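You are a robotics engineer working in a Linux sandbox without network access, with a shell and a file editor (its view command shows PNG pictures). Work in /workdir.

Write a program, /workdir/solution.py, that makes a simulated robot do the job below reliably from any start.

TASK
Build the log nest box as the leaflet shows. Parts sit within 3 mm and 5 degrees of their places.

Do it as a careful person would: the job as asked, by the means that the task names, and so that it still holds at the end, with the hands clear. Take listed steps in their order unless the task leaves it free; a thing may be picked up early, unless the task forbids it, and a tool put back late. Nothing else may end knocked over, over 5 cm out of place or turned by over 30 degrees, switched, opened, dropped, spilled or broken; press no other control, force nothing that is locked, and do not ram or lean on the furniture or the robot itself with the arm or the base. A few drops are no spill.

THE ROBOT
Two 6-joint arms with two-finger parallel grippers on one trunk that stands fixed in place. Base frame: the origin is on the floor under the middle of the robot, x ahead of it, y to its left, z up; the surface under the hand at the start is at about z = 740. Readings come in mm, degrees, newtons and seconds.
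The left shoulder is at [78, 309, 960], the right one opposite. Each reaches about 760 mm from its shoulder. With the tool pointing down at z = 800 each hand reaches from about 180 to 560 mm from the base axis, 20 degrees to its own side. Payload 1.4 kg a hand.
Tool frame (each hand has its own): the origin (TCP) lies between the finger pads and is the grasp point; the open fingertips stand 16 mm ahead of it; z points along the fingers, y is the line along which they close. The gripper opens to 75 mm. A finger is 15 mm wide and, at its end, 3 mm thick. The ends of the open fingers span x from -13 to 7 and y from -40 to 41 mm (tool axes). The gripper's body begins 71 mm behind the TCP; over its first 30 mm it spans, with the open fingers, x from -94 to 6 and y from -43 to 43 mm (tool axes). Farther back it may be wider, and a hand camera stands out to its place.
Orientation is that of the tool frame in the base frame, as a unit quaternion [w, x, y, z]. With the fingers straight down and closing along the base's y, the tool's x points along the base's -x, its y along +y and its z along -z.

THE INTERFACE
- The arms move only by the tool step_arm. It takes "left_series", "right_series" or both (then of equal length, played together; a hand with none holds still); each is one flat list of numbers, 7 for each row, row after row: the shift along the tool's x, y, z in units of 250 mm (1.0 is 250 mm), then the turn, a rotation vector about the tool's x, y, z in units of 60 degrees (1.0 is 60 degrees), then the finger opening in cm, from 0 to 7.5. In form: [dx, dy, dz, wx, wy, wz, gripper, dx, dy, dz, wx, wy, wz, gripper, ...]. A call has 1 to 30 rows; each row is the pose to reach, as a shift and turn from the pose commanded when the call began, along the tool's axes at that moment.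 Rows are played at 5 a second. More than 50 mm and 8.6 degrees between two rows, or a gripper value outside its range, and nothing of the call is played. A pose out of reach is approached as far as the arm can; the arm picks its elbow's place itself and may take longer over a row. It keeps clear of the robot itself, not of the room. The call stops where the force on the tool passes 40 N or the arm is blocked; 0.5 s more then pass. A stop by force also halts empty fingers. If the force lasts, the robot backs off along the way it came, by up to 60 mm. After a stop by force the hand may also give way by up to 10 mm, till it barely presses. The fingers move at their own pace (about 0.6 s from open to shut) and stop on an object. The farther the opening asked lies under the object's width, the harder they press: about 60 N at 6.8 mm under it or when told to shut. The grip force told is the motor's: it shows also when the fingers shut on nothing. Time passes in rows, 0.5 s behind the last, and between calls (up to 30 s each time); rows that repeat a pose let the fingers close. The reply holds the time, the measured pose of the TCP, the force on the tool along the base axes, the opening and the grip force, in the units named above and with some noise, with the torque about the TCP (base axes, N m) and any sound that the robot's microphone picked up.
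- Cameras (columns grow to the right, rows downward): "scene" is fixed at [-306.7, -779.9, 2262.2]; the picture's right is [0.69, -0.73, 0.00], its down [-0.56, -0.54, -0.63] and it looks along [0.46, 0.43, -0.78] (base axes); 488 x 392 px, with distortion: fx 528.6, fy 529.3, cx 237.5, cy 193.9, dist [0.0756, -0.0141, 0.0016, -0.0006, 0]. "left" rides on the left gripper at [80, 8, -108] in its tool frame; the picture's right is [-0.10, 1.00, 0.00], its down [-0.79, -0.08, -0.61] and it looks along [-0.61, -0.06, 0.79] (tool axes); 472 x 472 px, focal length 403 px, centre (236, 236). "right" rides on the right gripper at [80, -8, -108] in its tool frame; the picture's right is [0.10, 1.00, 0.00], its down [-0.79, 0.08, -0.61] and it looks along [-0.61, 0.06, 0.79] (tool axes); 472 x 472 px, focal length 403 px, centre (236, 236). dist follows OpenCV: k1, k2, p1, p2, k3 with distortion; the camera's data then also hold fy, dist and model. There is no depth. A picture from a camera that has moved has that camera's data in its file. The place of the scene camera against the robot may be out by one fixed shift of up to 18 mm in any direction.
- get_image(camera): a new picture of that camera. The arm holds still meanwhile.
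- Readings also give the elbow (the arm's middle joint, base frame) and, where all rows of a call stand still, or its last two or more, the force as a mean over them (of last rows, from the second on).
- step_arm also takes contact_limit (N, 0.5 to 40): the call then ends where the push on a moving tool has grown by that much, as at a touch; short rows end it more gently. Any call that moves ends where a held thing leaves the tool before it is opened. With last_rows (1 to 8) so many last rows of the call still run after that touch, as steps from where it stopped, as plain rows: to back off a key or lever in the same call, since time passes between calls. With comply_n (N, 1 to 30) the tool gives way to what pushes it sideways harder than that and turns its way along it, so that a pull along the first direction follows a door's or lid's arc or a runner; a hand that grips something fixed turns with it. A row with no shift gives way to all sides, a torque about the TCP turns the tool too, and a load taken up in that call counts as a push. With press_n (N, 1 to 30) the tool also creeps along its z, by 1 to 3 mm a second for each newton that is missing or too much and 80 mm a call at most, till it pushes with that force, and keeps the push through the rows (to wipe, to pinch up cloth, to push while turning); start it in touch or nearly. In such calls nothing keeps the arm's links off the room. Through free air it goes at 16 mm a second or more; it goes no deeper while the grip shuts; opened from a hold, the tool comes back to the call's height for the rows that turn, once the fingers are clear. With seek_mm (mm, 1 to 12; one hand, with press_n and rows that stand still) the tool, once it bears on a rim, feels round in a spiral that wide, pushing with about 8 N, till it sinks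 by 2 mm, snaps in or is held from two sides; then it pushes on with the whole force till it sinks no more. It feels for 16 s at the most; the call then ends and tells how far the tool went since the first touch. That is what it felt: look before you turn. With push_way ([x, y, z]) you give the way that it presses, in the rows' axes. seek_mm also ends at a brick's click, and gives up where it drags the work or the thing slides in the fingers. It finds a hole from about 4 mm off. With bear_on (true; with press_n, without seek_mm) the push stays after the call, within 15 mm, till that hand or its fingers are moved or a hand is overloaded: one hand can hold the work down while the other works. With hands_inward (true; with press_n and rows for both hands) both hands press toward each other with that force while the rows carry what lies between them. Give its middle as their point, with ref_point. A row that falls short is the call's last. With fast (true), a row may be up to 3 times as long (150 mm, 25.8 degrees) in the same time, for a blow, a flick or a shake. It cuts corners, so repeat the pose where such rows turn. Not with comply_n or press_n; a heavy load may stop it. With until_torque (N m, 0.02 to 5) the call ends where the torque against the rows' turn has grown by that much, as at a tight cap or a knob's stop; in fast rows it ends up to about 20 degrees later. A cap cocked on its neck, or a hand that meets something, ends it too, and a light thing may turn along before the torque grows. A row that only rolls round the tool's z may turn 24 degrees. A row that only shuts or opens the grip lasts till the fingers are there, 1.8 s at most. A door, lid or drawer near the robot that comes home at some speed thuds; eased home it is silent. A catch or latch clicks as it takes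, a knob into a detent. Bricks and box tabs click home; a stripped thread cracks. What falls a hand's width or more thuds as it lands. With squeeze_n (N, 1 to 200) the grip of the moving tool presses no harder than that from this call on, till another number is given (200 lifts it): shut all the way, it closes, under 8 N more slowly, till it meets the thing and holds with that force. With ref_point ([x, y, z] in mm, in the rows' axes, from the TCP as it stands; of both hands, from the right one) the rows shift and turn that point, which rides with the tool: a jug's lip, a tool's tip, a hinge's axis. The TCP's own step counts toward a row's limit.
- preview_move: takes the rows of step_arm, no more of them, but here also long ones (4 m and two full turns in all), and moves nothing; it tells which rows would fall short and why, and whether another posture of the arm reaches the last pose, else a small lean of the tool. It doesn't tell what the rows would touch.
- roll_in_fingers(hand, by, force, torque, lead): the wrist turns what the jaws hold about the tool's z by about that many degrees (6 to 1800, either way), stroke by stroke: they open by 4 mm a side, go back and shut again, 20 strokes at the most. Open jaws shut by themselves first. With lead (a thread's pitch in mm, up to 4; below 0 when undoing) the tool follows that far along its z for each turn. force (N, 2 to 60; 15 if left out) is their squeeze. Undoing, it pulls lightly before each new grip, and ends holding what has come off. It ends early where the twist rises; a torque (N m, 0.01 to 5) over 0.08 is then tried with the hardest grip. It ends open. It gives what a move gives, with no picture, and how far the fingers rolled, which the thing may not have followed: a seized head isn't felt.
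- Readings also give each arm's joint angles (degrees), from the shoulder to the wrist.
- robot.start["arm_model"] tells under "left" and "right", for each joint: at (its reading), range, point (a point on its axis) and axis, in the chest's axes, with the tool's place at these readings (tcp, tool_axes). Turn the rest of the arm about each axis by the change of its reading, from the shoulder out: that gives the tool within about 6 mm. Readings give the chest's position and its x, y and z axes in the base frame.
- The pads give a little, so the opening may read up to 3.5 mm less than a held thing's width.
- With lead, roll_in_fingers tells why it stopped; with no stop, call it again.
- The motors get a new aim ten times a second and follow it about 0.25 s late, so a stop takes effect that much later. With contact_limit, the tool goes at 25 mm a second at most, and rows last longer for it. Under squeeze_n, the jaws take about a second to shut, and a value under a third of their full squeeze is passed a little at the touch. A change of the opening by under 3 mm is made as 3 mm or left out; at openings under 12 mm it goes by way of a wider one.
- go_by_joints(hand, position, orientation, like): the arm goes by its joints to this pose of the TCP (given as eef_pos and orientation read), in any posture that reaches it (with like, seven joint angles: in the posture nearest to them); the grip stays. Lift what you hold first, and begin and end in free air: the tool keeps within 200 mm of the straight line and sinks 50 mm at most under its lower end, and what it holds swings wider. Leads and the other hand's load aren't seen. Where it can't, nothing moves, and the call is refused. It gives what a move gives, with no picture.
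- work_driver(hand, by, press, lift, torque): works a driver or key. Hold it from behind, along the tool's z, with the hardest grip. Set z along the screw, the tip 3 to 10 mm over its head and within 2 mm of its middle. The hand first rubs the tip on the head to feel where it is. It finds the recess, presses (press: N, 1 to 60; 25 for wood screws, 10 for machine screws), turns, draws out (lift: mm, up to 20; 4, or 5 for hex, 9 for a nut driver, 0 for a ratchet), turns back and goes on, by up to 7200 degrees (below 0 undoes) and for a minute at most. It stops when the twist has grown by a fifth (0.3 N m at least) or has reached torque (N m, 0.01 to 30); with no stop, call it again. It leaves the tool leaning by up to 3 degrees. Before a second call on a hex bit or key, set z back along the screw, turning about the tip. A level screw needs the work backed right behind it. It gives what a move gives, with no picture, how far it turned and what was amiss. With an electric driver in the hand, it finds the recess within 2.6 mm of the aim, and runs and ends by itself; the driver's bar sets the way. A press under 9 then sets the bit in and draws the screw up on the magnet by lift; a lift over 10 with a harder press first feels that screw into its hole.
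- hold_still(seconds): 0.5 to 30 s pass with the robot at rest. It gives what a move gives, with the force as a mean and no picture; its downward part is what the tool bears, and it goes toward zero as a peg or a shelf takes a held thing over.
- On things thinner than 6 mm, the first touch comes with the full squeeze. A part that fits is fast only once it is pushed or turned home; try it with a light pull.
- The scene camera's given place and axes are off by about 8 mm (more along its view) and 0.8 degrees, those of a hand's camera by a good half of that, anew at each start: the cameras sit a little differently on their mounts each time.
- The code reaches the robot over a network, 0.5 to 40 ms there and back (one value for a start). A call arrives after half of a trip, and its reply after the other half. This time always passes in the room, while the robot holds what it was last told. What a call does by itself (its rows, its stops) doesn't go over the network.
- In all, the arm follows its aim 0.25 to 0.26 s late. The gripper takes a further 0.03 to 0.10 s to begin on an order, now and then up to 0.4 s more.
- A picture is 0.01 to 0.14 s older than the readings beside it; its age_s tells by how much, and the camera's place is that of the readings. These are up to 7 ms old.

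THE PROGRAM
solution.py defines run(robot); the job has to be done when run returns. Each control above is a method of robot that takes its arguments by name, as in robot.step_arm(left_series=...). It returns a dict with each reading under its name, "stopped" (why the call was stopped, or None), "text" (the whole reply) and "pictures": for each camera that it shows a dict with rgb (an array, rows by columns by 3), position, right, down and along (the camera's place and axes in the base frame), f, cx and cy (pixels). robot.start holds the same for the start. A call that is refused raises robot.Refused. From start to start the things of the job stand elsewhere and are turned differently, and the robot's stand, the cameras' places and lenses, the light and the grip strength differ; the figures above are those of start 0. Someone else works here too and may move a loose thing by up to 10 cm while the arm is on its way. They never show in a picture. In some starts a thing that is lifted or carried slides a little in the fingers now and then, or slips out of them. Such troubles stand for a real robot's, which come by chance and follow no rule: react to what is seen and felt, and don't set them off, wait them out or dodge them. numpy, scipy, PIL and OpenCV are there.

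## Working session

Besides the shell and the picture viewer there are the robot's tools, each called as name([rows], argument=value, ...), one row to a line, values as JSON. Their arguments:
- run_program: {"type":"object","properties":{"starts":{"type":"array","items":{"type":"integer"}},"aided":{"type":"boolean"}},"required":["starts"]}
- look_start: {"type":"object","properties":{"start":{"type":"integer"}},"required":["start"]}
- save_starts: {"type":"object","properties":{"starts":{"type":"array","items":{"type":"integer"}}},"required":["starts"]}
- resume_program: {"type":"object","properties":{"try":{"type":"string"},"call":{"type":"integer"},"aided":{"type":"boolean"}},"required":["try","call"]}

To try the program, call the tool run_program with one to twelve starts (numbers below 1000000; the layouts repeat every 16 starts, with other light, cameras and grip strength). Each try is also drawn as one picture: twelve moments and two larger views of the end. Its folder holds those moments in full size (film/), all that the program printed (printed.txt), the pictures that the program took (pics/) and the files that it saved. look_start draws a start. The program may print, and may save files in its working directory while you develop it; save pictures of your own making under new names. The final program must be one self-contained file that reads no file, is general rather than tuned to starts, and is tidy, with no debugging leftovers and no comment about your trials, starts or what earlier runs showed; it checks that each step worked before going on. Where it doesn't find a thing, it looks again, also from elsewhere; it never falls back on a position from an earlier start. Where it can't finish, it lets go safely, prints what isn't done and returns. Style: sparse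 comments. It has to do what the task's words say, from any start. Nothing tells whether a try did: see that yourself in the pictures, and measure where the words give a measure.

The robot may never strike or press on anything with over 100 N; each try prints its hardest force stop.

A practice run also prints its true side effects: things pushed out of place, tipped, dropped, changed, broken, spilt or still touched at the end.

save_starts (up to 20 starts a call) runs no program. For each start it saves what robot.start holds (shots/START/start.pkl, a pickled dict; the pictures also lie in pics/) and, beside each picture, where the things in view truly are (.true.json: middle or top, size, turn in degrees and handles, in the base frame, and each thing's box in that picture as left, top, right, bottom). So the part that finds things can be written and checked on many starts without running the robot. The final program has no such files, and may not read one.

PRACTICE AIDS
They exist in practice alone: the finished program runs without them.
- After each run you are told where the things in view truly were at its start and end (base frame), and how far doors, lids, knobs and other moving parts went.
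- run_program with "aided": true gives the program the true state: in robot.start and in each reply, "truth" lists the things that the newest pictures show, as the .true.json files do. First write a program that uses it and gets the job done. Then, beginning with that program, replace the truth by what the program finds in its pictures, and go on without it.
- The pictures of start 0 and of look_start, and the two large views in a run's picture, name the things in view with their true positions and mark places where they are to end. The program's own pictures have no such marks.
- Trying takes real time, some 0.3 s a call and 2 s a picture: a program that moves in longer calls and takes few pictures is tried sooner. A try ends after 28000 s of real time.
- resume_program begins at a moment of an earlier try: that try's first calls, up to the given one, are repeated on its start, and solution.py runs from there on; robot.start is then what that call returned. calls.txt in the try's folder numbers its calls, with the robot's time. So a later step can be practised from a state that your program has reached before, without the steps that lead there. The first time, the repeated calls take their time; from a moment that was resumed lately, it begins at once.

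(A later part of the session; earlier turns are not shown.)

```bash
        for aside in (-1.3, 0, 1.3):
            at = ((uv + aside * normal[:, ::-1] * [1, -1])[:, None] + normal[:, None] * offsets).astype(np.float32)
            total = total + cv2.remap(self.rgb, at[..., 0], at[..., 1], cv2.INTER_CUBIC, borderMode=cv2.BORDER_REPLICATE)
        return total / 3

    def match(self, edges, uv, reach):
        """Offset along the normal of the picture's edge next to each point, and a weight for it."""
        profile = self.profiles(uv, edges.normal, reach + 2)
        strength = norm(profile[:, 5:-2] - profile[:, 2:-5])
        expected = CHROMA[edges.colour[:, 1]] - CHROMA[edges.colour[:, 0]]
        chroma = chroma_of(profile)
        change = ((chroma[:, 7:] - chroma[:, :-7]) * expected[:, None]).sum(2) / ((expected ** 2).sum(1)[:, None] + 1e-9)
        fitting = np.where(edges.border[:, None], np.clip(change / 0.3, 0, 1), 1)[:, 1:-1]
        offsets = (np.arange(fitting.shape[1]) - (fitting.shape[1] - 1) / 2) / 2
        middle = strength[:, 1:-1]
        score = (middle >= strength[:, 2:]) * (middle > strength[:, :-2]) * np.minimum(middle, 30) * fitting
        best = (score * np.exp(-0.5 * (offsets / (0.6 * reach)) ** 2)).argmax(1)
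        miss, height = peaks(strength, best + 1)
        return miss, np.clip((height - 5) / 20, 0, 1) * (score > 0)[np.arange(len(best)), best] * fitting[np.arange(len(best)), best]

    def evidence(self, blur):
        """Blurred maps: five of colour agreement, then four of edge strength by direction."""
        if not self.maps:
            level = np.log(cv2.GaussianBlur(self.rgb, (0, 0), 0.7) + 20)
            dx, dy = cv2.Sobel(level, -1, 1, 0, scale=1 / 8), cv2.Sobel(level, -1, 0, 1, scale=1 / 8)
            xx, xy, yy = (cv2.transform(a * b, np.ones((1, 3))) for a, b in ((dx, dx), (dx, dy), (dy, dy)))
            slopes = [np.minimum(np.sqrt(np.abs(s)) / 0.07, 1) for s in (xx, (xx + yy) / 2 + xy, yy, (xx + yy) / 2 - xy)]
            self.maps[0] = np.array([*AGREEMENT[:, self.colour], *slopes])
            self.maps[0][:, self.hidden] = np.float32([0.6] * 5 + [0.35] * 4)[:, None]
        if blur not in self.maps:
            self.maps[blur] = np.array([cv2.blur(m, (blur, blur)) for m in self.maps[0]])
        return self.maps[blur]

    def search(self, edges, motion, covariance, tries=400):
        """The twist, out of a Gaussian, under which the edges fit best: a random search, coarse to fine."""
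        keep = RNG.permutation(len(edges))[:330]
        edges, motion = edges[keep], motion[keep]
        values, vectors = np.linalg.eigh(covariance)
        root = vectors * np.sqrt(np.maximum(values, 0))
        motion, b = motion @ root, edges.border
        across = (motion * edges.normal[:, :, None]).sum(1)
        stiffness = across.T @ across / len(edges)
        direction = np.round(np.arctan2(edges.normal[:, 1], edges.normal[:, 0]) / RAD / 45).astype(int) % 4
        layer = np.r_[5 + direction, edges.colour[b, 0], edges.colour[b, 1]]
        uv = np.vstack([edges.uv, (edges.uv - 2.5 * edges.normal)[b], (edges.uv + 2.5 * edges.normal)[b]])
        motion = np.vstack([motion, motion[b], motion[b]]).reshape(-1, 6).T.astype(np.float32)
        best, width = np.zeros(6), 1.3 * np.sqrt(np.linalg.eigvalsh(stiffness)[-1])
        for stage in itertools.count():
            maps = self.evidence(13 if width > 9 else 5 if width > 2.5 else 0)
            weight = np.r_[np.full(len(edges), 0.3 if width > 9 else 1), np.ones(2 * b.sum())]
            spread = np.linalg.cholesky(np.linalg.inv(np.eye(6) * (1 + stage) / 1.7 + stiffness / width ** 2 * (stage > 0)))
            x = np.vstack([best, best + RNG.normal(size=(tries * (3 if width > 9 else 1), 6)) @ spread.T])
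            at = uv.astype(np.float32) + (x.astype(np.float32) @ motion).reshape(len(x), -1, 2)
            at = np.clip(at + 0.5, 0, self.last.astype(np.float32)).astype(np.int32)
            score = maps[layer, at[..., 1], at[..., 0]] @ weight / (weight.sum() + 30) - 0.003 * (x * x).sum(1)
            top = np.argsort(-score)[:6]
            top = top[norm((x[top] - x[top[0]]) @ across.T) / np.sqrt(len(edges)) < width]
            best, width = x[top].mean(0), width * 0.45
            if width < 0.5:
                return root @ best

    def refine(self, edges, motion, covariance, start):
        """Robust least squares on the edges; gives the offsets and the normal equations."""
        rate, x = (motion * edges.normal[:, :, None]).sum(1), start
        for reach in (4, 2.5, 2):
            miss, weight = self.match(edges, edges.uv + motion @ x, reach)
            miss = miss + rate @ x
            for _ in range(2):
                w = weight / (1 + ((miss - rate @ x) / (reach / 3)) ** 2) * np.where(edges.border, 0.6, 0.3)
                information, pull = rate.T @ (rate * w[:, None]), rate.T @ (w * miss)
                x = covariance @ np.linalg.solve(np.eye(len(x)) + information @ covariance, pull)
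        edges.good = (np.abs(miss - rate @ x) < 1.3) & (weight > 0.25)
        return x, information, pull

    def agreement(self, edges, moved=0):
        """Per edge point, how well the colours on its two sides agree with those expected."""
        at = (edges.uv + moved)[:, None] + 2.5 * np.array([-1, 1])[:, None] * edges.normal[:, None]
        return np.where(self.shows(at), AGREEMENT[edges.colour, self.lookup(self.colour, at)], np.nan)


E
cat > src/c_world.py <<'E'
# ---------------------------------------------------------------- the world model

WOBBLE = np.array([1.6, 1.6, 1.6, 0.3, 0.3, 0.3])
ARM_SPREAD = np.r_[WOBBLE, [3, 3, 3, 0.5, 0.5, 0.5], [2, 2, 2, 0.4, 0.4, 0.4],
                   np.repeat([1.3, 0.6, 0.6, 0.3, 0.3], 6), [0.3, 0.1, 0.1, 0.15, 0.2, 0.2], [0.6] * 3]
CELL, GRID_ORIGIN, GRID_SIZE = 10.0, np.array([50.0, -900]), (95, 180)


def error_terms(side, q, lag):
    """Twists of the tool that make up the gap between its read pose and its true one."""
    *joints, tool = chain(side, q)
    rates, back = jacobian(side, q), tool[:3, :3].T
    lever = tool[:3, 3] - axis_of(side)
    base = np.block([[back, back @ np.cross(np.eye(3), lever).T * RAD], [np.zeros((3, 3)), back]])
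    waves = [np.ones(6), np.sin(q * RAD), np.cos(q * RAD), np.sin(2 * q * RAD), np.cos(2 * q * RAD), lag]
    load = [(joints[5][:3, 3] + 90 * tool[:3, 2] - j[:3, 3]) @ joints[0][:3, 0] / 300 for j in joints[1:4]]
    return np.hstack([np.eye(6), base, np.eye(6), *(rates * w for w in waves), rates[:, 1:4] * load])


def flat_spread(m, mm, degrees):
    """Covariance, in a part's own axes, of its sliding and turning on the table."""
    axes = np.kron(np.eye(2), m[:3, :3].T)
    return axes @ np.diag(np.array([mm, mm, 0.02, 0.02, 0.02, degrees]) ** 2) @ axes.T


class Part:
    """Its parent is None on the table, else the floor that it is built on or the hand that holds it."""

    def __init__(self, kind, local, fallen=False):
        self.kind, self.shape, self.local, self.fallen = kind, SHAPES[kind], local, fallen
        self.parent, self.hole, self.tries = None, np.zeros(2), 0
        self.seen, self.quality = 0, 0.0

    @property
    def pose(self):
        return self.local if self.parent is None else self.parent.pose @ self.local

    @property
    def middle(self):
        return apply(self.pose, self.shape.centre)


class World:
    """A Kalman filter over the errors of both arms and the poses of all parts."""

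    def __init__(self):
        self.parts, self.leads, self.upset = [], [], False
        self.errors = {side: np.zeros(len(ARM_SPREAD)) for side in SIDE.values()}
        self.covariance = np.diag(np.tile(ARM_SPREAD, 2) ** 2)
        self.cells = GRID_ORIGIN + CELL * (np.indices(GRID_SIZE).transpose(1, 2, 0) + 0.5)
        self.blue, self.foreign = np.zeros(GRID_SIZE), np.zeros(GRID_SIZE)

    def arm_slots(self, side):
        return np.arange(len(ARM_SPREAD)) + len(ARM_SPREAD) * (side < 0)

    def slots(self, part):
        return 2 * len(ARM_SPREAD) + 6 * self.parts.index(part) + np.arange(6)

    def spread_of(self, part):
        return self.covariance[np.ix_(*[self.slots(part)] * 2)]

    def loosen(self, part, covariance):
        self.covariance[np.ix_(*[self.slots(part)] * 2)] += covariance

    def put(self, part, parent, local, covariance):
        if part not in self.parts:
            self.parts.append(part)
            self.covariance = np.pad(self.covariance, (0, 6))
        part.parent, part.local = parent, local
        self.covariance[self.slots(part)] = self.covariance[:, self.slots(part)] = 0
        self.loosen(part, covariance)

    def lose(self, part):
        self.leads.append(part.middle)
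        self.covariance = np.delete(np.delete(self.covariance, self.slots(part), 0), self.slots(part), 1)
        self.parts.remove(part)
        self.upset = True

    def travelled(self, side, degrees):
        """The unexplained share of an arm's error fades as the arm moves on."""
        kept, i = np.exp(-degrees / 40), self.arm_slots(side)[:6]
        self.errors[side][:6] *= kept
        self.covariance[i] *= kept
        self.covariance[:, i] *= kept
        self.covariance[i, i] += (1 - kept ** 2) * WOBBLE ** 2

    def loose(self, kind=None):
        return [p for p in self.parts if p.parent is None and kind in (None, p.kind)]

    def missing(self):
        return [kind for kind, n in KIT.items() if sum(p.kind == kind for p in self.parts) < n]

    def observe(self, hand, view):
        """Fit a picture from a hand's camera, update what it shows and add what is new in it."""
        for part in self.loose():
            self.loosen(part, flat_spread(part.local, 0.15, 0.08))
        eye = self.fit(hand, view)
        self.find_new(hand, view, eye)
        return eye

    def fit(self, hand, view, only=None):
        terms, mount = error_terms(hand.side, hand.joints, hand.lag), hand.camera.mount
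        tool = hand.pose
        tool_spread = terms @ self.covariance[np.ix_(*[self.arm_slots(hand.side)] * 2)] @ terms.T
        parts = [p for p in self.parts if self.in_sight(view, inv(tool @ mount) @ p.pose, p)]
        local = {p: p.local for p in parts}
        floor = next((p for p in parts if p.kind == "floor"), None)
        floor = floor or next((p.parent for p in parts if isinstance(p.parent, Part)), None)
        if floor and floor not in parts:
            parts.append(floor)
            local[floor] = floor.local

        def bodies():
            frames = {None: inv(tool @ mount), hand: inv(mount)}
            if floor:
                frames[floor] = frames[None] @ local[floor]
            return [(p.shape, frames[p.parent] @ local[p] if p.parent in frames else frames[None] @ p.pose) for p in parts]

        def visible():
            return view.edges(bodies(), range(len(parts)) if only is None else [parts.index(p) for p in only])

        for part in self.parts if only is None else ():
            part.seen = 0
        if not parts:
            return tool @ mount
        held = np.array([p.parent is hand for p in parts])
        edges = visible()
        if only is None:
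            fixed = edges[~held[edges.body]]
            if len(fixed) > 15:
                spread = tool_spread + np.diag((0.7 * WOBBLE) ** 2)
                tool = tool @ from_twist(view.search(fixed, -view.motion(fixed.points, inv(mount)), spread))
                edges = visible()
            placed = bodies()
            for b, part in enumerate(parts):
                if part.parent in (None, hand) and not self.recheck(view, part, parts, placed, edges, local):
                    if part.parent is None and not any(p.parent is part for p in self.parts):
                        self.lose(part)
                        return self.fit(hand, view)
            edges = visible()
        if len(edges) < 10:
            return tool @ mount

        placed, size = bodies(), 6 + 6 * len(parts)
        motion, link = np.zeros((len(edges), 2, size)), np.zeros((size, len(self.covariance)))
        link[:6, self.arm_slots(hand.side)] = terms
        motion[:, :, :6] = -view.motion(edges.points, inv(mount)) * ~held[edges.body, None, None]
        for b, part in enumerate(parts):
            link[6 + 6 * b + np.arange(6), self.slots(part)] = 1
            moves = np.array([p is part or p.parent is part for p in parts])[edges.body]
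            motion[moves, :, 6 + 6 * b:12 + 6 * b] = view.motion(edges.points[moves], placed[b][1])
        start = np.r_[to_twist(inv(hand.pose) @ tool), *(to_twist(inv(p.local) @ local[p]) for p in parts)]
        edges.uv = edges.uv - motion @ start
        shared = self.covariance @ link.T
        spread = link @ shared + np.diag(np.r_[0.2 * WOBBLE, np.zeros(size - 6)] ** 2)
        x, information, pull = view.refine(edges, motion, spread, start)
        gain = shared @ np.linalg.inv(np.eye(size) + information @ spread)
        eye = hand.pose @ from_twist(x[:6]) @ mount
        for b, part in enumerate(parts):
            mine = edges.body == b
            if mine.any():
                part.seen, part.quality = mine.sum(), edges.good[mine].mean()
        view.quality = edges.good[edges.border].mean() if edges.border.any() else 0
        view.fitted = (parts, edges, motion @ x)
        if view.quality > 0.5:
            self.correct(gain @ pull, gain @ information @ shared.T)
        return eye

    def correct(self, change, certainty):
        for side in SIDE.values():
            self.errors[side] += change[self.arm_slots(side)]
        for part in self.parts:
            part.local = part.local @ from_twist(change[self.slots(part)])
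        self.covariance -= (certainty + certainty.T) / 2

    @staticmethod
    def in_sight(view, m, part):
        points = apply(m, part.shape.skin[::4])
        return ((points[:, 2] > 10) & (points[:, 2] < 750) & (np.abs(view.pixels(points) - view.middle) < 265).all(1)).any()

    def recheck(self, view, part, parts, placed, edges, local):
        """Search for a part near where it is believed to be; False if it is not there."""
        b = parts.index(part)
        rides = np.array([p is part or p.parent is part for p in parts])
        mine = edges[rides[edges.body]]
        if len(mine) < 12:
            return True
        motion, spread = view.motion(mine.points, placed[b][1]), self.spread_of(part)

        def agreement(twist):
            values = view.agreement(mine, motion @ twist)
            own = np.isin(mine.owner, np.flatnonzero(rides)) & ~np.isnan(values)
            beside = ~own & mine.border[:, None] & ~np.isnan(values)
            return min((values[own].sum() + 4) / (own.sum() + 4), 0.2 + (values[beside].sum() + 8) / (beside.sum() + 8))

        twist = np.zeros(6)
        if np.sqrt(np.trace(spread[:3, :3])) > 2.5:
            twist = view.search(mine, motion, spread, 250)
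        if agreement(twist) < 0.72:
            wider = flat_spread(part.local, 9, 5) if part.parent is None else np.diag([8, 0.3, 4, 1, 6, 1.0]) ** 2
            other = view.search(mine, motion, spread + wider, 250)
            if agreement(other) > max(0.78, agreement(twist) + 0.1):
                self.loosen(part, wider)
                twist = other
            elif agreement(twist) < 0.55:
                return False
        local[part] = local[part] @ from_twist(twist)
        return True

    def find_new(self, hand, view, eye):
        """Explain the pixels of a part's colour that no known part covers."""
        back = inv(eye)
        bodies = [(p.shape, back @ p.pose) for p in self.parts if self.in_sight(view, back @ p.pose, p)]
        covered = grow(view.outline(bodies), 4) | view.hidden
        blue = cv2.erode(((view.colour == BLUE) & ~view.hidden).astype(np.uint8), np.ones((7, 7), np.uint8))
        table = np.zeros_like(blue)
        if blue.any():
            cv2.fillConvexPoly(table, cv2.convexHull(cv2.findNonZero(blue)), 1)
        todo = (view.colour != BLUE) & (view.colour != OTHER) & ~covered & grow(table, 6)
        added = []
        for _ in range(10):
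            solid = cv2.morphologyEx(todo.astype(np.uint8), cv2.MORPH_OPEN, np.ones((5, 5), np.uint8))
            count, labels, stats, _ = cv2.connectedComponentsWithStats(solid)
            if count < 2 or stats[1:, 4].max() < 350:
                break
            blob = labels == 1 + stats[1:, 4].argmax()
            part, whole = None, False
            if (grow(blob, 8) & (blue > 0)).sum() > 30:
                part, whole = self.identify(view, eye, bodies, blob, todo, covered)
            taken = grow(view.outline([(part.shape, back @ part.pose)]), 4) if part else blob
            todo &= ~(taken if (taken & blob).sum() > 150 else blob)
            if whole and all(self.overlap(part, p) < 0.15 for p in self.parts):
                self.put(part, None, part.local, flat_spread(part.local, 30, 10))
                bodies.append((part.shape, back @ part.pose))
                covered |= taken
                added.append(part)
            elif part:
                self.leads.append(part.middle)
        if added:
            self.fit(hand, view, added)
        self.leads = [at for at in self.leads if all(norm(at - p.middle) > 25 for p in added)]
        self.note_table(view, back, covered)
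        for part in self.loose("gable"):
            self.note_hole(view, back, part, bodies)

    @staticmethod
    def overlap(a, b):
        return (b.shape.distance(apply(inv(b.pose) @ a.pose, a.shape.inner)) < -1).mean()

    def identify(self, view, eye, bodies, blob, todo, covered):
        """The part that best explains a blob, and whether enough of it shows to be sure."""
        share = np.bincount(view.colour[blob], minlength=6) / blob.sum()
        kinds = (["long", "short", "gable"] * int(share[WOOD] > 0.3) + ["floor"] * int(share[BROWN] > 0.25)
                 + ["ridge"] * int(share[RED] > 0.3) + ["roof"] * int(share[GREEN] > 0.1))
        built = any(isinstance(p.parent, Part) for p in self.parts)
        kinds = [k for k in kinds if k in self.missing() or not (built or KIT[k] == 1)]
        fresh = AGREEMENT[:, view.colour] * todo
        fresh[:, covered] = 0.45
        around = np.where(covered, 0.5, view.colour == BLUE)
        seeds = view.rays(np.argwhere(blob)[RNG.integers(blob.sum(), size=900), ::-1]) @ eye[:3, :3].T
        best = (0, None, False)
        for kind, fallen in itertools.product(kinds, (False, True)):
            if fallen and not (self.upset and kind not in ("floor", "roof")):
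                continue
            shape, rest = SHAPES[kind], resting(kind, fallen)
            height = TABLE + apply(rest, shape.centre)[2] * 1.3
            spots = eye[:2, 3] + seeds[:, :2] * (height - eye[2, 3]) / np.minimum(seeds[:, 2:], -0.2)
            if np.median(norm(spots - eye[:2, 3])) > 520:
                continue
            m = self.guess(view, inv(eye), shape, rest, spots, fresh, around)
            score, m, whole = self.judge(view, eye, bodies, kind, m)
            if score > best[0]:
                best = (score, Part(kind, m, fallen), whole)
        return best[1:]

    @staticmethod
    def guess(view, back, shape, rest, spots, fresh, around):
        points, n = apply(rest, np.vstack([shape.inner, shape.outer])), len(shape.inner)
        tries = np.c_[spots + RNG.normal(size=spots.shape) * shape.size[1] / 5, RNG.uniform(0, 180, len(spots))]
        for spread in (1, 0.6, 0.3, 0):
            c, s = np.cos(tries[:, 2:] * RAD), np.sin(tries[:, 2:] * RAD)
            world = np.stack([tries[:, :1] + c * points[:, 0] - s * points[:, 1],
                              tries[:, 1:2] + s * points[:, 0] + c * points[:, 1], TABLE + points[:, 2] + 0 * c], -1)
            at = np.clip(view.pixels(apply(back, world)) + 0.5, 0, view.last).astype(int)
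            score = (fresh[shape.inner_colour, at[:, :n, 1], at[:, :n, 0]].mean(1)
                     + 0.5 * around[at[:, n:, 1], at[:, n:, 0]].mean(1))
            top = np.repeat(np.argsort(-score)[:8], 35)
            along, aside, yaw = (RNG.normal(size=(len(top), 3)) * [22, 4 + shape.size[1] / 12, 6] * spread).T
            along[::35] = aside[::35] = yaw[::35] = 0
            tries = tries[top] + np.c_[along * c[top, 0] - aside * s[top, 0], along * s[top, 0] + aside * c[top, 0], yaw]
        return on_table(*tries[0]) @ rest

    @staticmethod
    def judge(view, eye, bodies, kind, m):
        shape, back = SHAPES[kind], inv(eye)
        for stage in range(2):
            edges = view.edges(bodies + [(shape, back @ m)], [len(bodies)], 4)
            if edges.border.sum() < 15:
                return 0, m, False
            motion = view.motion(edges.points, back @ m)
            spread = flat_spread(m, 6, 3) + np.diag([5, 0, 2, 0, 0, 0.0]) ** 2
            twist = view.search(edges, motion, spread, 150) if stage == 0 else np.zeros(6)
            twist, information, _ = view.refine(edges, motion, spread, twist)
            moved = m @ from_twist(twist)
            m = moved if stage == 0 else shift(*(moved[:3, 3] - eye[:3, 3]) * (height - moved[2, 3]) / (moved[2, 3] - eye[2, 3])) @ moved
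            height = height if stage else m[2, 3] - (moved @ inv(from_twist(twist)))[2, 3] * 0 + (moved @ inv(from_twist(twist)))[2, 3] - m[2, 3]
        agreement = view.agreement(edges, motion @ twist)
        own = np.nanmean(np.r_[agreement[edges.owner == len(bodies)], 0])
        good, border = edges.good, edges.border
        score = (good[border].sum() - 2 * (~good[border]).sum()) + 0.5 * (good[~border].sum() - (~good[~border]).sum())
        tips = [border & ~edges.lengthwise & (s * edges.local[:, 0] > shape.size[0] / 2 - 1) for s in (-1, 1)]
        if kind in ("floor", "roof"):
            ends = good[border].sum() > 80 and min((good & (edges.lengthwise == w)).sum() for w in (True, False)) > 15
        else:
            ends = all(good[tip].sum() >= max(2, 0.6 * tip.sum()) for tip in tips)
        whole = ends and own > 0.8 and good[border].mean() > 0.7 and good[border].sum() > 35
        return (max(score, 1) if own > 0.7 else 0), m, whole

    def note_table(self, view, back, covered):
        points = apply(back, np.dstack([self.cells, np.full(GRID_SIZE, TABLE)]))
        uv = view.pixels(points)
        shown = view.contains(uv) & (points[..., 2] > 30) & (points[..., 2] < 650) & ~view.lookup(covered, uv)
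        blue = view.lookup(view.colour, uv) == BLUE
        self.blue += shown & blue
        self.foreign = np.where(shown, np.where(blue, 0, self.foreign + 1), self.foreign)

    def note_hole(self, view, back, gable, bodies):
        """Gather evidence of the entrance hole: edges round its rim on the face that shows."""
        m = back @ gable.pose
        eye = inv(m)[:3, 3] - [0, 0, 29]
        angle = np.arange(24) * 15 * RAD
        rim = [apply(m, np.c_[r * np.cos(angle), np.full(24, 9 * np.sign(eye[1])), 29 + r * np.sin(angle)]) for r in (14, 15)]
        uv = view.pixels(rim[0])
        shown = view.shows(uv) & (np.abs(view.cast(uv, bodies)[0] - rim[0][:, 2]) < 3)
        facing = abs(eye[1]) / norm(eye)
        if shown.sum() >= 16 and facing > 0.25:
            normal = view.pixels(rim[1]) - uv
            level = np.log(view.profiles(uv, normal / norm(normal)[:, None], 3).clip(0) + 20)[shown]
            self_weight = facing * 300 / norm(eye)
            gable.hole += self_weight * np.array([np.median(norm(level[:, 4:] - level[:, :-4]).max(1)), 1])


E
python3 - <<'E'
import re
s=open('/workdir/src/c_world.py').read()
a=s.index('        for stage in range(2):\n            edges = view.edges(bodies + [(shape');b=s.index('        agreement = view.agreement(edges, motion @ twist)\n        own = np.nanmean')
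s=s[:a]+'''        height = m[2, 3]
        for stage in range(2):
            edges = view.edges(bodies + [(shape, back @ m)], [len(bodies)], 4)
            if edges.border.sum() < 15:
                return 0, m, False
            motion = view.motion(edges.points, back @ m)
            away = np.r_[inv(m)[:3, 3] * 0.012, 0, 0, 0]
            spread = flat_spread(m, 6, 3) + np.outer(away, away) + np.diag([5, 0, 0, 0, 0, 0.0]) ** 2
            twist = view.search(edges, motion, spread, 150) if stage == 0 else np.zeros(6)
            twist = view.refine(edges, motion, spread, twist)[0]
            m = m @ from_twist(twist)
        m = shift(*(m[:3, 3] - eye[:3, 3]) * (height - m[2, 3]) / (m[2, 3] - eye[2, 3])) @ m
'''+s[b:]
s=s.replace('self_weight','weight')
open('/workdir/src/c_world.py','w').write(s)
E
cat > dev/lib.py <<'E'
import os;os.environ['OPENBLAS_NUM_THREADS']='1'
import pickle,time,json,sys,glob
for f in sorted(glob.glob('/workdir/src/[a-x]_*.py')): exec(compile(open(f).read(),f,'exec'))
np.set_printoptions(precision=2,suppress=True,linewidth=200)
from mont import mont
def truth(s):
    T={}
    for c in ['scene','left','right']:
        for t in json.load(open(f'/workdir/shots/{s}/pics/000_{c}.true.json'))['things']:
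            n={'nest box floor':'floor','long log':'long','short log':'short','holed gable':'gable','plain gable':'gable'}[t['name']]
            T[tuple(t['centre'])]=(n,np.array([*t['centre'][:2],t['yaw']],float),t['name'])
    return list(T.values())
def overlay(view,world,eye,sc=1,text=''):
    im=cv2.resize(view.rgb[...,::-1].astype(np.uint8),None,fx=sc,fy=sc,interpolation=cv2.INTER_CUBIC)
    P=[p for p in world.parts if World.in_sight(view,inv(eye)@p.pose,p)]
    if P:
        e=view.edges([(p.shape,inv(eye)@p.pose) for p in P],range(len(P)),4 if sc==1 else 3)
        col=dict(long=(0,0,255),short=(255,0,255),gable=(0,140,0),ridge=(0,255,255),floor=(255,255,0),roof=(255,255,255))
        for u,b in zip(e.uv,e.body): cv2.circle(im,tuple(np.round(((u+.5)*sc-.5)*8).astype(int)),5,(0,0,0) if P[b].fallen else col[P[b].kind],-1,cv2.LINE_AA,3)
    im=np.ascontiguousarray(im[::-1,::-1]);cv2.putText(im,text,(5,18),0,.55,(0,255,255),2);return im
E
cat > dev/s1.py <<'E'
from lib import *
class H:
    def __init__(s,side,world): s.side=side;s.w=world;s.camera=Camera(side);s.joints=None
    def set(s,o,h,qc):
        w,x,y,z=o[h+'_orientation'];s.read=pose(Rotation.from_quat([x,y,z,w]).as_matrix(),o[h+'_eef_pos']);q=inverse(s.side,s.read)
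        if s.joints is not None: s.w.travelled(s.side,np.abs(q-s.joints).sum())
        s.joints=q;s.lag=np.clip((qc-q)/[.25,.8,.45,.35,.3,.4],-1,1)
    @property
    def pose(s): return s.read@from_twist(error_terms(s.side,s.joints,s.lag)@s.w.errors[s.side])
for st in map(int,sys.argv[1:]):
    LOG=pickle.load(open(f'../runs/006_start{st}/log.pkl','rb'));S=pickle.load(open(f'../shots/{st}/start.pkl','rb'))
    W=World();hs={h:H(SIDE[h],W) for h in SIDE};ims=[];t=time.time()
    for h in SIDE: c=hs[h].camera;c.calibrate([(View(S['pictures'][h],c,75),75)])
    out=[]
    for l in LOG:
        if l['tag']=='move': continue
        h=l['h'];hd=hs[h];hd.set(l['o'],h,l['q']);t=time.time()
        v=View({**l['pic'],'rgb':cv2.imdecode(l['png'],1)},hd.camera,l['o'][h+'_gripper_width']);p0=hd.pose;v.quality=-1
        eye=W.observe(hd,v);d=to_twist(inv(p0)@eye@inv(hd.camera.mount))
        out.append('%s n%d q%.2f d%.1f/%.1f t%.1f'%(h[0],len(W.parts),v.quality,norm(d[:3]),norm(d[3:]),time.time()-t))
        if l['tag']=='survey': ims.append(cv2.resize(overlay(v,W,eye,1,out[-1]),None,fx=.75,fy=.75,interpolation=cv2.INTER_AREA))
    print(st,' | '.join(out));print('missing',W.missing(),'leads',len(W.leads),[(p.middle[:2].round(),p.hole[0]/(p.hole[1]+1e-9),p.hole[1]) for p in W.loose('gable')])
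    E=[]
    for n,x,nm in truth(st):
        c=min(W.parts,key=lambda p:norm(p.middle[:2]-x[:2]));e=np.r_[c.middle[:2]-x[:2],wrap(heading(c.pose)-x[2],180)]
        if c.kind!=n or norm(e)>25: print('BAD',nm,x,c.kind,e)
        else: E.append(e)
    print('err mean',np.mean(E,0),'std',np.std(E,0))
    mont(ims,5,'../v/a.png')
E
cd dev; python3 s1.py 0 2 5 12
```

```text
0 l n1 q0.94 d0.0/0.0 t0.3 | l n4 q0.91 d3.7/0.6 t0.5 | l n4 q0.96 d1.2/0.5 t0.2 | l n5 q0.80 d1.0/0.2 t0.4 | l n6 q0.83 d3.4/0.1 t0.8 | l n6 q0.99 d2.0/0.1 t0.5 | l n6 q0.93 d1.0/0.1 t0.1 | l n7 q0.99 d0.0/0.0 t0.2 | l n9 q0.99 d1.1/0.3 t0.4 | l n10 q0.98 d1.7/0.3 t0.5 | l n10 q0.84 d1.7/0.3 t0.4 | l n10 q0.89 d1.6/0.2 t0.4 | l n10 q0.91 d0.4/0.1 t0.4 | l n10 q0.92 d0.6/0.1 t0.5 | l n10 q0.92 d0.3/0.1 t0.5 | l n10 q0.88 d0.4/0.1 t0.4 | l n10 q0.90 d0.4/0.1 t0.4 | l n10 q0.91 d0.5/0.2 t0.4 | l n10 q0.89 d0.6/0.1 t0.5 | l n10 q0.90 d0.3/0.1 t0.5 | l n10 q0.89 d0.8/0.1 t0.4 | l n10 q0.90 d0.5/0.1 t0.5 | l n10 q0.89 d0.2/0.1 t0.4 | l n10 q0.89 d0.3/0.0 t0.4 | l n10 q0.89 d0.4/0.1 t0.4 | r n10 q-1.00 d0.0/0.0 t0.2 | r n13 q0.88 d7.4/2.9 t0.4 | r n13 q0.97 d5.2/0.3 t0.2 | r n13 q0.94 d2.1/0.2 t0.2 | r n14 q0.98 d2.2/0.4 t0.4 | r n14 q0.91 d2.2/0.1 t0.2 | r n14 q0.97 d0.3/0.2 t0.1 | r n14 q-1.00 d0.0/0.0 t0.0 | r n14 q0.91 d2.4/0.3 t0.1 | r n17 q0.88 d2.3/0.5 t0.4 | r n17 q0.97 d1.0/0.1 t0.1
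missing ['long', 'short'] leads 23 [(array([453., 440.]), np.float64(0.4408651575692607), np.float64(0.3008356978903171)), (array([742., 494.]), np.float64(0.05653788003125228), np.float64(0.806508358037706))]
BAD short log [ 459. -311.    4.] short [  4.48 -74.01   9.57]
BAD long log [360.  27. -85.] ridge [ 79.64  23.49 -25.25]
err mean [5.21 5.8  0.54] std [3.02 2.41 0.27]
2 l n0 q-1.00 d0.0/0.0 t0.1 | l n3 q0.88 d0.0/0.0 t0.7 | l n3 q0.80 d11.8/2.2 t0.5 | l n4 q0.78 d0.0/0.0 t0.6 | l n6 q0.89 d6.0/0.7 t0.6 | l n7 q0.92 d1.3/0.3 t0.4 | l n7 q-1.00 d0.0/0.0 t0.0 | l n7 q-1.00 d0.0/0.0 t0.0 | l n7 q-1.00 d0.0/0.0 t0.3 | l n8 q1.00 d8.9/0.3 t0.3 | l n8 q0.89 d3.3/0.1 t0.4 | l n8 q0.88 d2.0/0.4 t0.4 | l n8 q0.90 d0.7/0.2 t0.4 | l n8 q0.88 d0.1/0.1 t0.4 | l n9 q0.90 d0.5/0.0 t0.3 | l n9 q0.90 d1.1/0.2 t0.4 | l n9 q0.89 d0.5/0.1 t0.4 | l n9 q0.90 d0.8/0.1 t0.4 | l n10 q1.00 d0.1/0.1 t0.4 | l n10 q0.90 d1.5/0.0 t0.3 | l n10 q0.90 d0.7/0.2 t0.3 | l n10 q0.91 d0.5/0.1 t0.3 | l n10 q0.91 d0.5/0.2 t0.3 | l n10 q0.92 d0.2/0.1 t0.3 | l n10 q0.90 d0.4/0.1 t0.2 | r n11 q0.91 d7.1/4.3 t0.4 | r n12 q1.00 d12.2/0.7 t0.5 | r n13 q0.97 d4.4/0.7 t0.6 | r n13 q0.94 d5.4/0.3 t0.2 | r n14 q1.00 d3.1/0.4 t0.4 | r n14 q0.99 d1.3/0.2 t0.4 | r n15 q1.00 d1.0/0.1 t0.3 | r n15 q0.81 d0.8/0.1 t0.1 | r n15 q0.99 d2.4/0.3 t0.1 | r n16 q1.00 d0.6/0.4 t0.3 | r n16 q0.93 d1.1/0.3 t0.2
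missing ['long', 'gable'] leads 35 [(array([602., 366.]), np.float64(0.051892079298587794), np.float64(0.45380294074457833))]
BAD long log [316. 169. -73.] short [ 6.65  3.74 -1.52]
BAD short log [ 345. -297.    7.] short [ 13.47 -68.45   0.1 ]
BAD long log [511. 144. 100.] short [ 6.04 -1.22 -1.  ]
BAD short log [ 467. -586.  -91.] short [-116.09   47.39   67.57]
BAD holed gable [398. 404. -23.] long [ 122.34 -144.03   13.12]
err mean [  2.49 -10.49  -1.37] std [6.08 2.11 0.35]
5 l n0 q-1.00 d0.0/0.0 t0.2 | l n2 q0.89 d0.0/0.0 t0.8 | l n3 q0.99 d1.5/0.3 t0.6 | l n5 q0.88 d1.3/0.5 t0.6 | l n7 q0.91 d0.9/0.2 t0.8 | l n7 q0.91 d1.3/0.2 t0.4 | l n8 q0.98 d0.0/0.0 t0.2 | l n8 q-1.00 d0.0/0.0 t0.1 | l n9 q0.99 d0.0/0.0 t0.3 | l n9 q0.91 d2.1/0.1 t0.4 | l n9 q0.90 d1.1/0.2 t0.5 | l n9 q0.89 d1.2/0.3 t0.4 | l n9 q0.88 d0.8/0.2 t0.4 | l n9 q0.86 d0.5/0.1 t0.4 | l n9 q0.86 d0.9/0.1 t0.4 | l n9 q0.85 d1.3/0.1 t0.3 | l n9 q0.83 d0.3/0.1 t0.3 | l n9 q0.91 d1.0/0.1 t0.3 | l n9 q0.92 d0.2/0.1 t0.3 | l n9 q0.84 d0.1/0.1 t0.3 | l n9 q0.85 d0.5/0.0 t0.3 | l n9 q0.91 d0.6/0.2 t0.3 | l n9 q0.93 d0.8/0.2 t0.4 | l n10 q0.99 d0.7/0.2 t0.4 | l n10 q0.88 d0.2/0.1 t0.3 | r n10 q-1.00 d0.0/0.0 t0.3 | r n15 q0.85 d6.3/6.8 t0.7 | r n15 q0.96 d5.3/1.0 t0.4 | r n16 q0.75 d5.0/0.5 t0.6 | r n16 q0.95 d1.6/0.3 t0.3 | r n16 q0.93 d1.0/0.2 t0.2 | r n16 q0.94 d0.6/0.1 t0.2 | r n16 q1.00 d2.3/0.1 t0.1 | r n17 q0.90 d0.0/0.0 t0.1 | r n18 q1.00 d1.8/0.5 t0.2 | r n18 q0.88 d0.8/0.3 t0.1
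missing ['short'] leads 22 [(array([356., 386.]), np.float64(0.0), np.float64(0.0)), (array([657., 363.]), np.float64(0.05117031556280021), np.float64(0.9238864966864121))]
BAD short log [ 328. -523.  102.] short [ 20.   160.56  78.87]
err mean [8.39 0.07 0.29] std [1.8  1.89 0.25]
12 l n0 q-1.00 d0.0/0.0 t0.3 | l n2 q0.77 d0.0/0.0 t0.6 | l n2 q0.85 d6.1/1.1 t0.6 | l n4 q0.97 d1.7/0.3 t0.6 | l n7 q0.93 d2.5/0.4 t0.7 | l n9 q0.91 d2.0/0.3 t0.4 | l n10 q0.98 d0.6/0.1 t0.1 | l n10 q1.00 d2.2/0.5 t0.1 | l n10 q0.86 d1.9/0.2 t0.2 | l n11 q0.97 d2.4/0.4 t0.3 | l n11 q0.94 d2.7/0.3 t0.3 | l n11 q0.92 d0.9/0.1 t0.3 | l n11 q0.95 d0.4/0.1 t0.3 | l n11 q0.95 d0.8/0.1 t0.2 | l n11 q0.93 d0.2/0.1 t0.2 | l n12 q0.99 d0.1/0.2 t0.2 | l n12 q0.93 d0.1/0.1 t0.1 | l n12 q0.94 d1.2/0.3 t0.1 | l n12 q0.94 d0.2/0.1 t0.1 | l n12 q0.93 d0.6/0.1 t0.1 | l n12 q0.94 d0.4/0.1 t0.1 | l n12 q0.94 d0.2/0.1 t0.1 | l n12 q0.95 d0.4/0.0 t0.1 | l n12 q0.93 d0.7/0.2 t0.1 | l n12 q0.94 d0.2/0.0 t0.1 | r n14 q0.94 d4.2/1.2 t0.3 | r n16 q0.99 d3.5/1.4 t0.5 | r n17 q0.89 d1.7/0.4 t0.3 | r n17 q0.92 d2.7/0.3 t0.4 | r n17 q0.90 d1.9/0.2 t0.3 | r n17 q0.95 d2.2/0.3 t0.3 | r n17 q0.98 d1.0/0.2 t0.1 | r n17 q1.00 d1.6/0.4 t0.1 | r n17 q0.94 d0.4/0.3 t0.1 | r n17 q0.97 d2.2/0.4 t0.1 | r n17 q0.94 d0.1/0.3 t0.2
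missing ['short'] leads 22 [(array([399., 379.]), np.float64(0.13051140250134077), np.float64(0.2240691088340007)), (array([517., 480.]), np.float64(0.0), np.float64(0.0))]
BAD short log [ 397. -257.   -5.] short [ 7.6  54.53  7.21]
BAD short log [ 409. -304.   -1.] short [-42.32 -69.69 -19.86]
err mean [-3.3   5.2   1.02] std [4.79 2.28 0.22]
```

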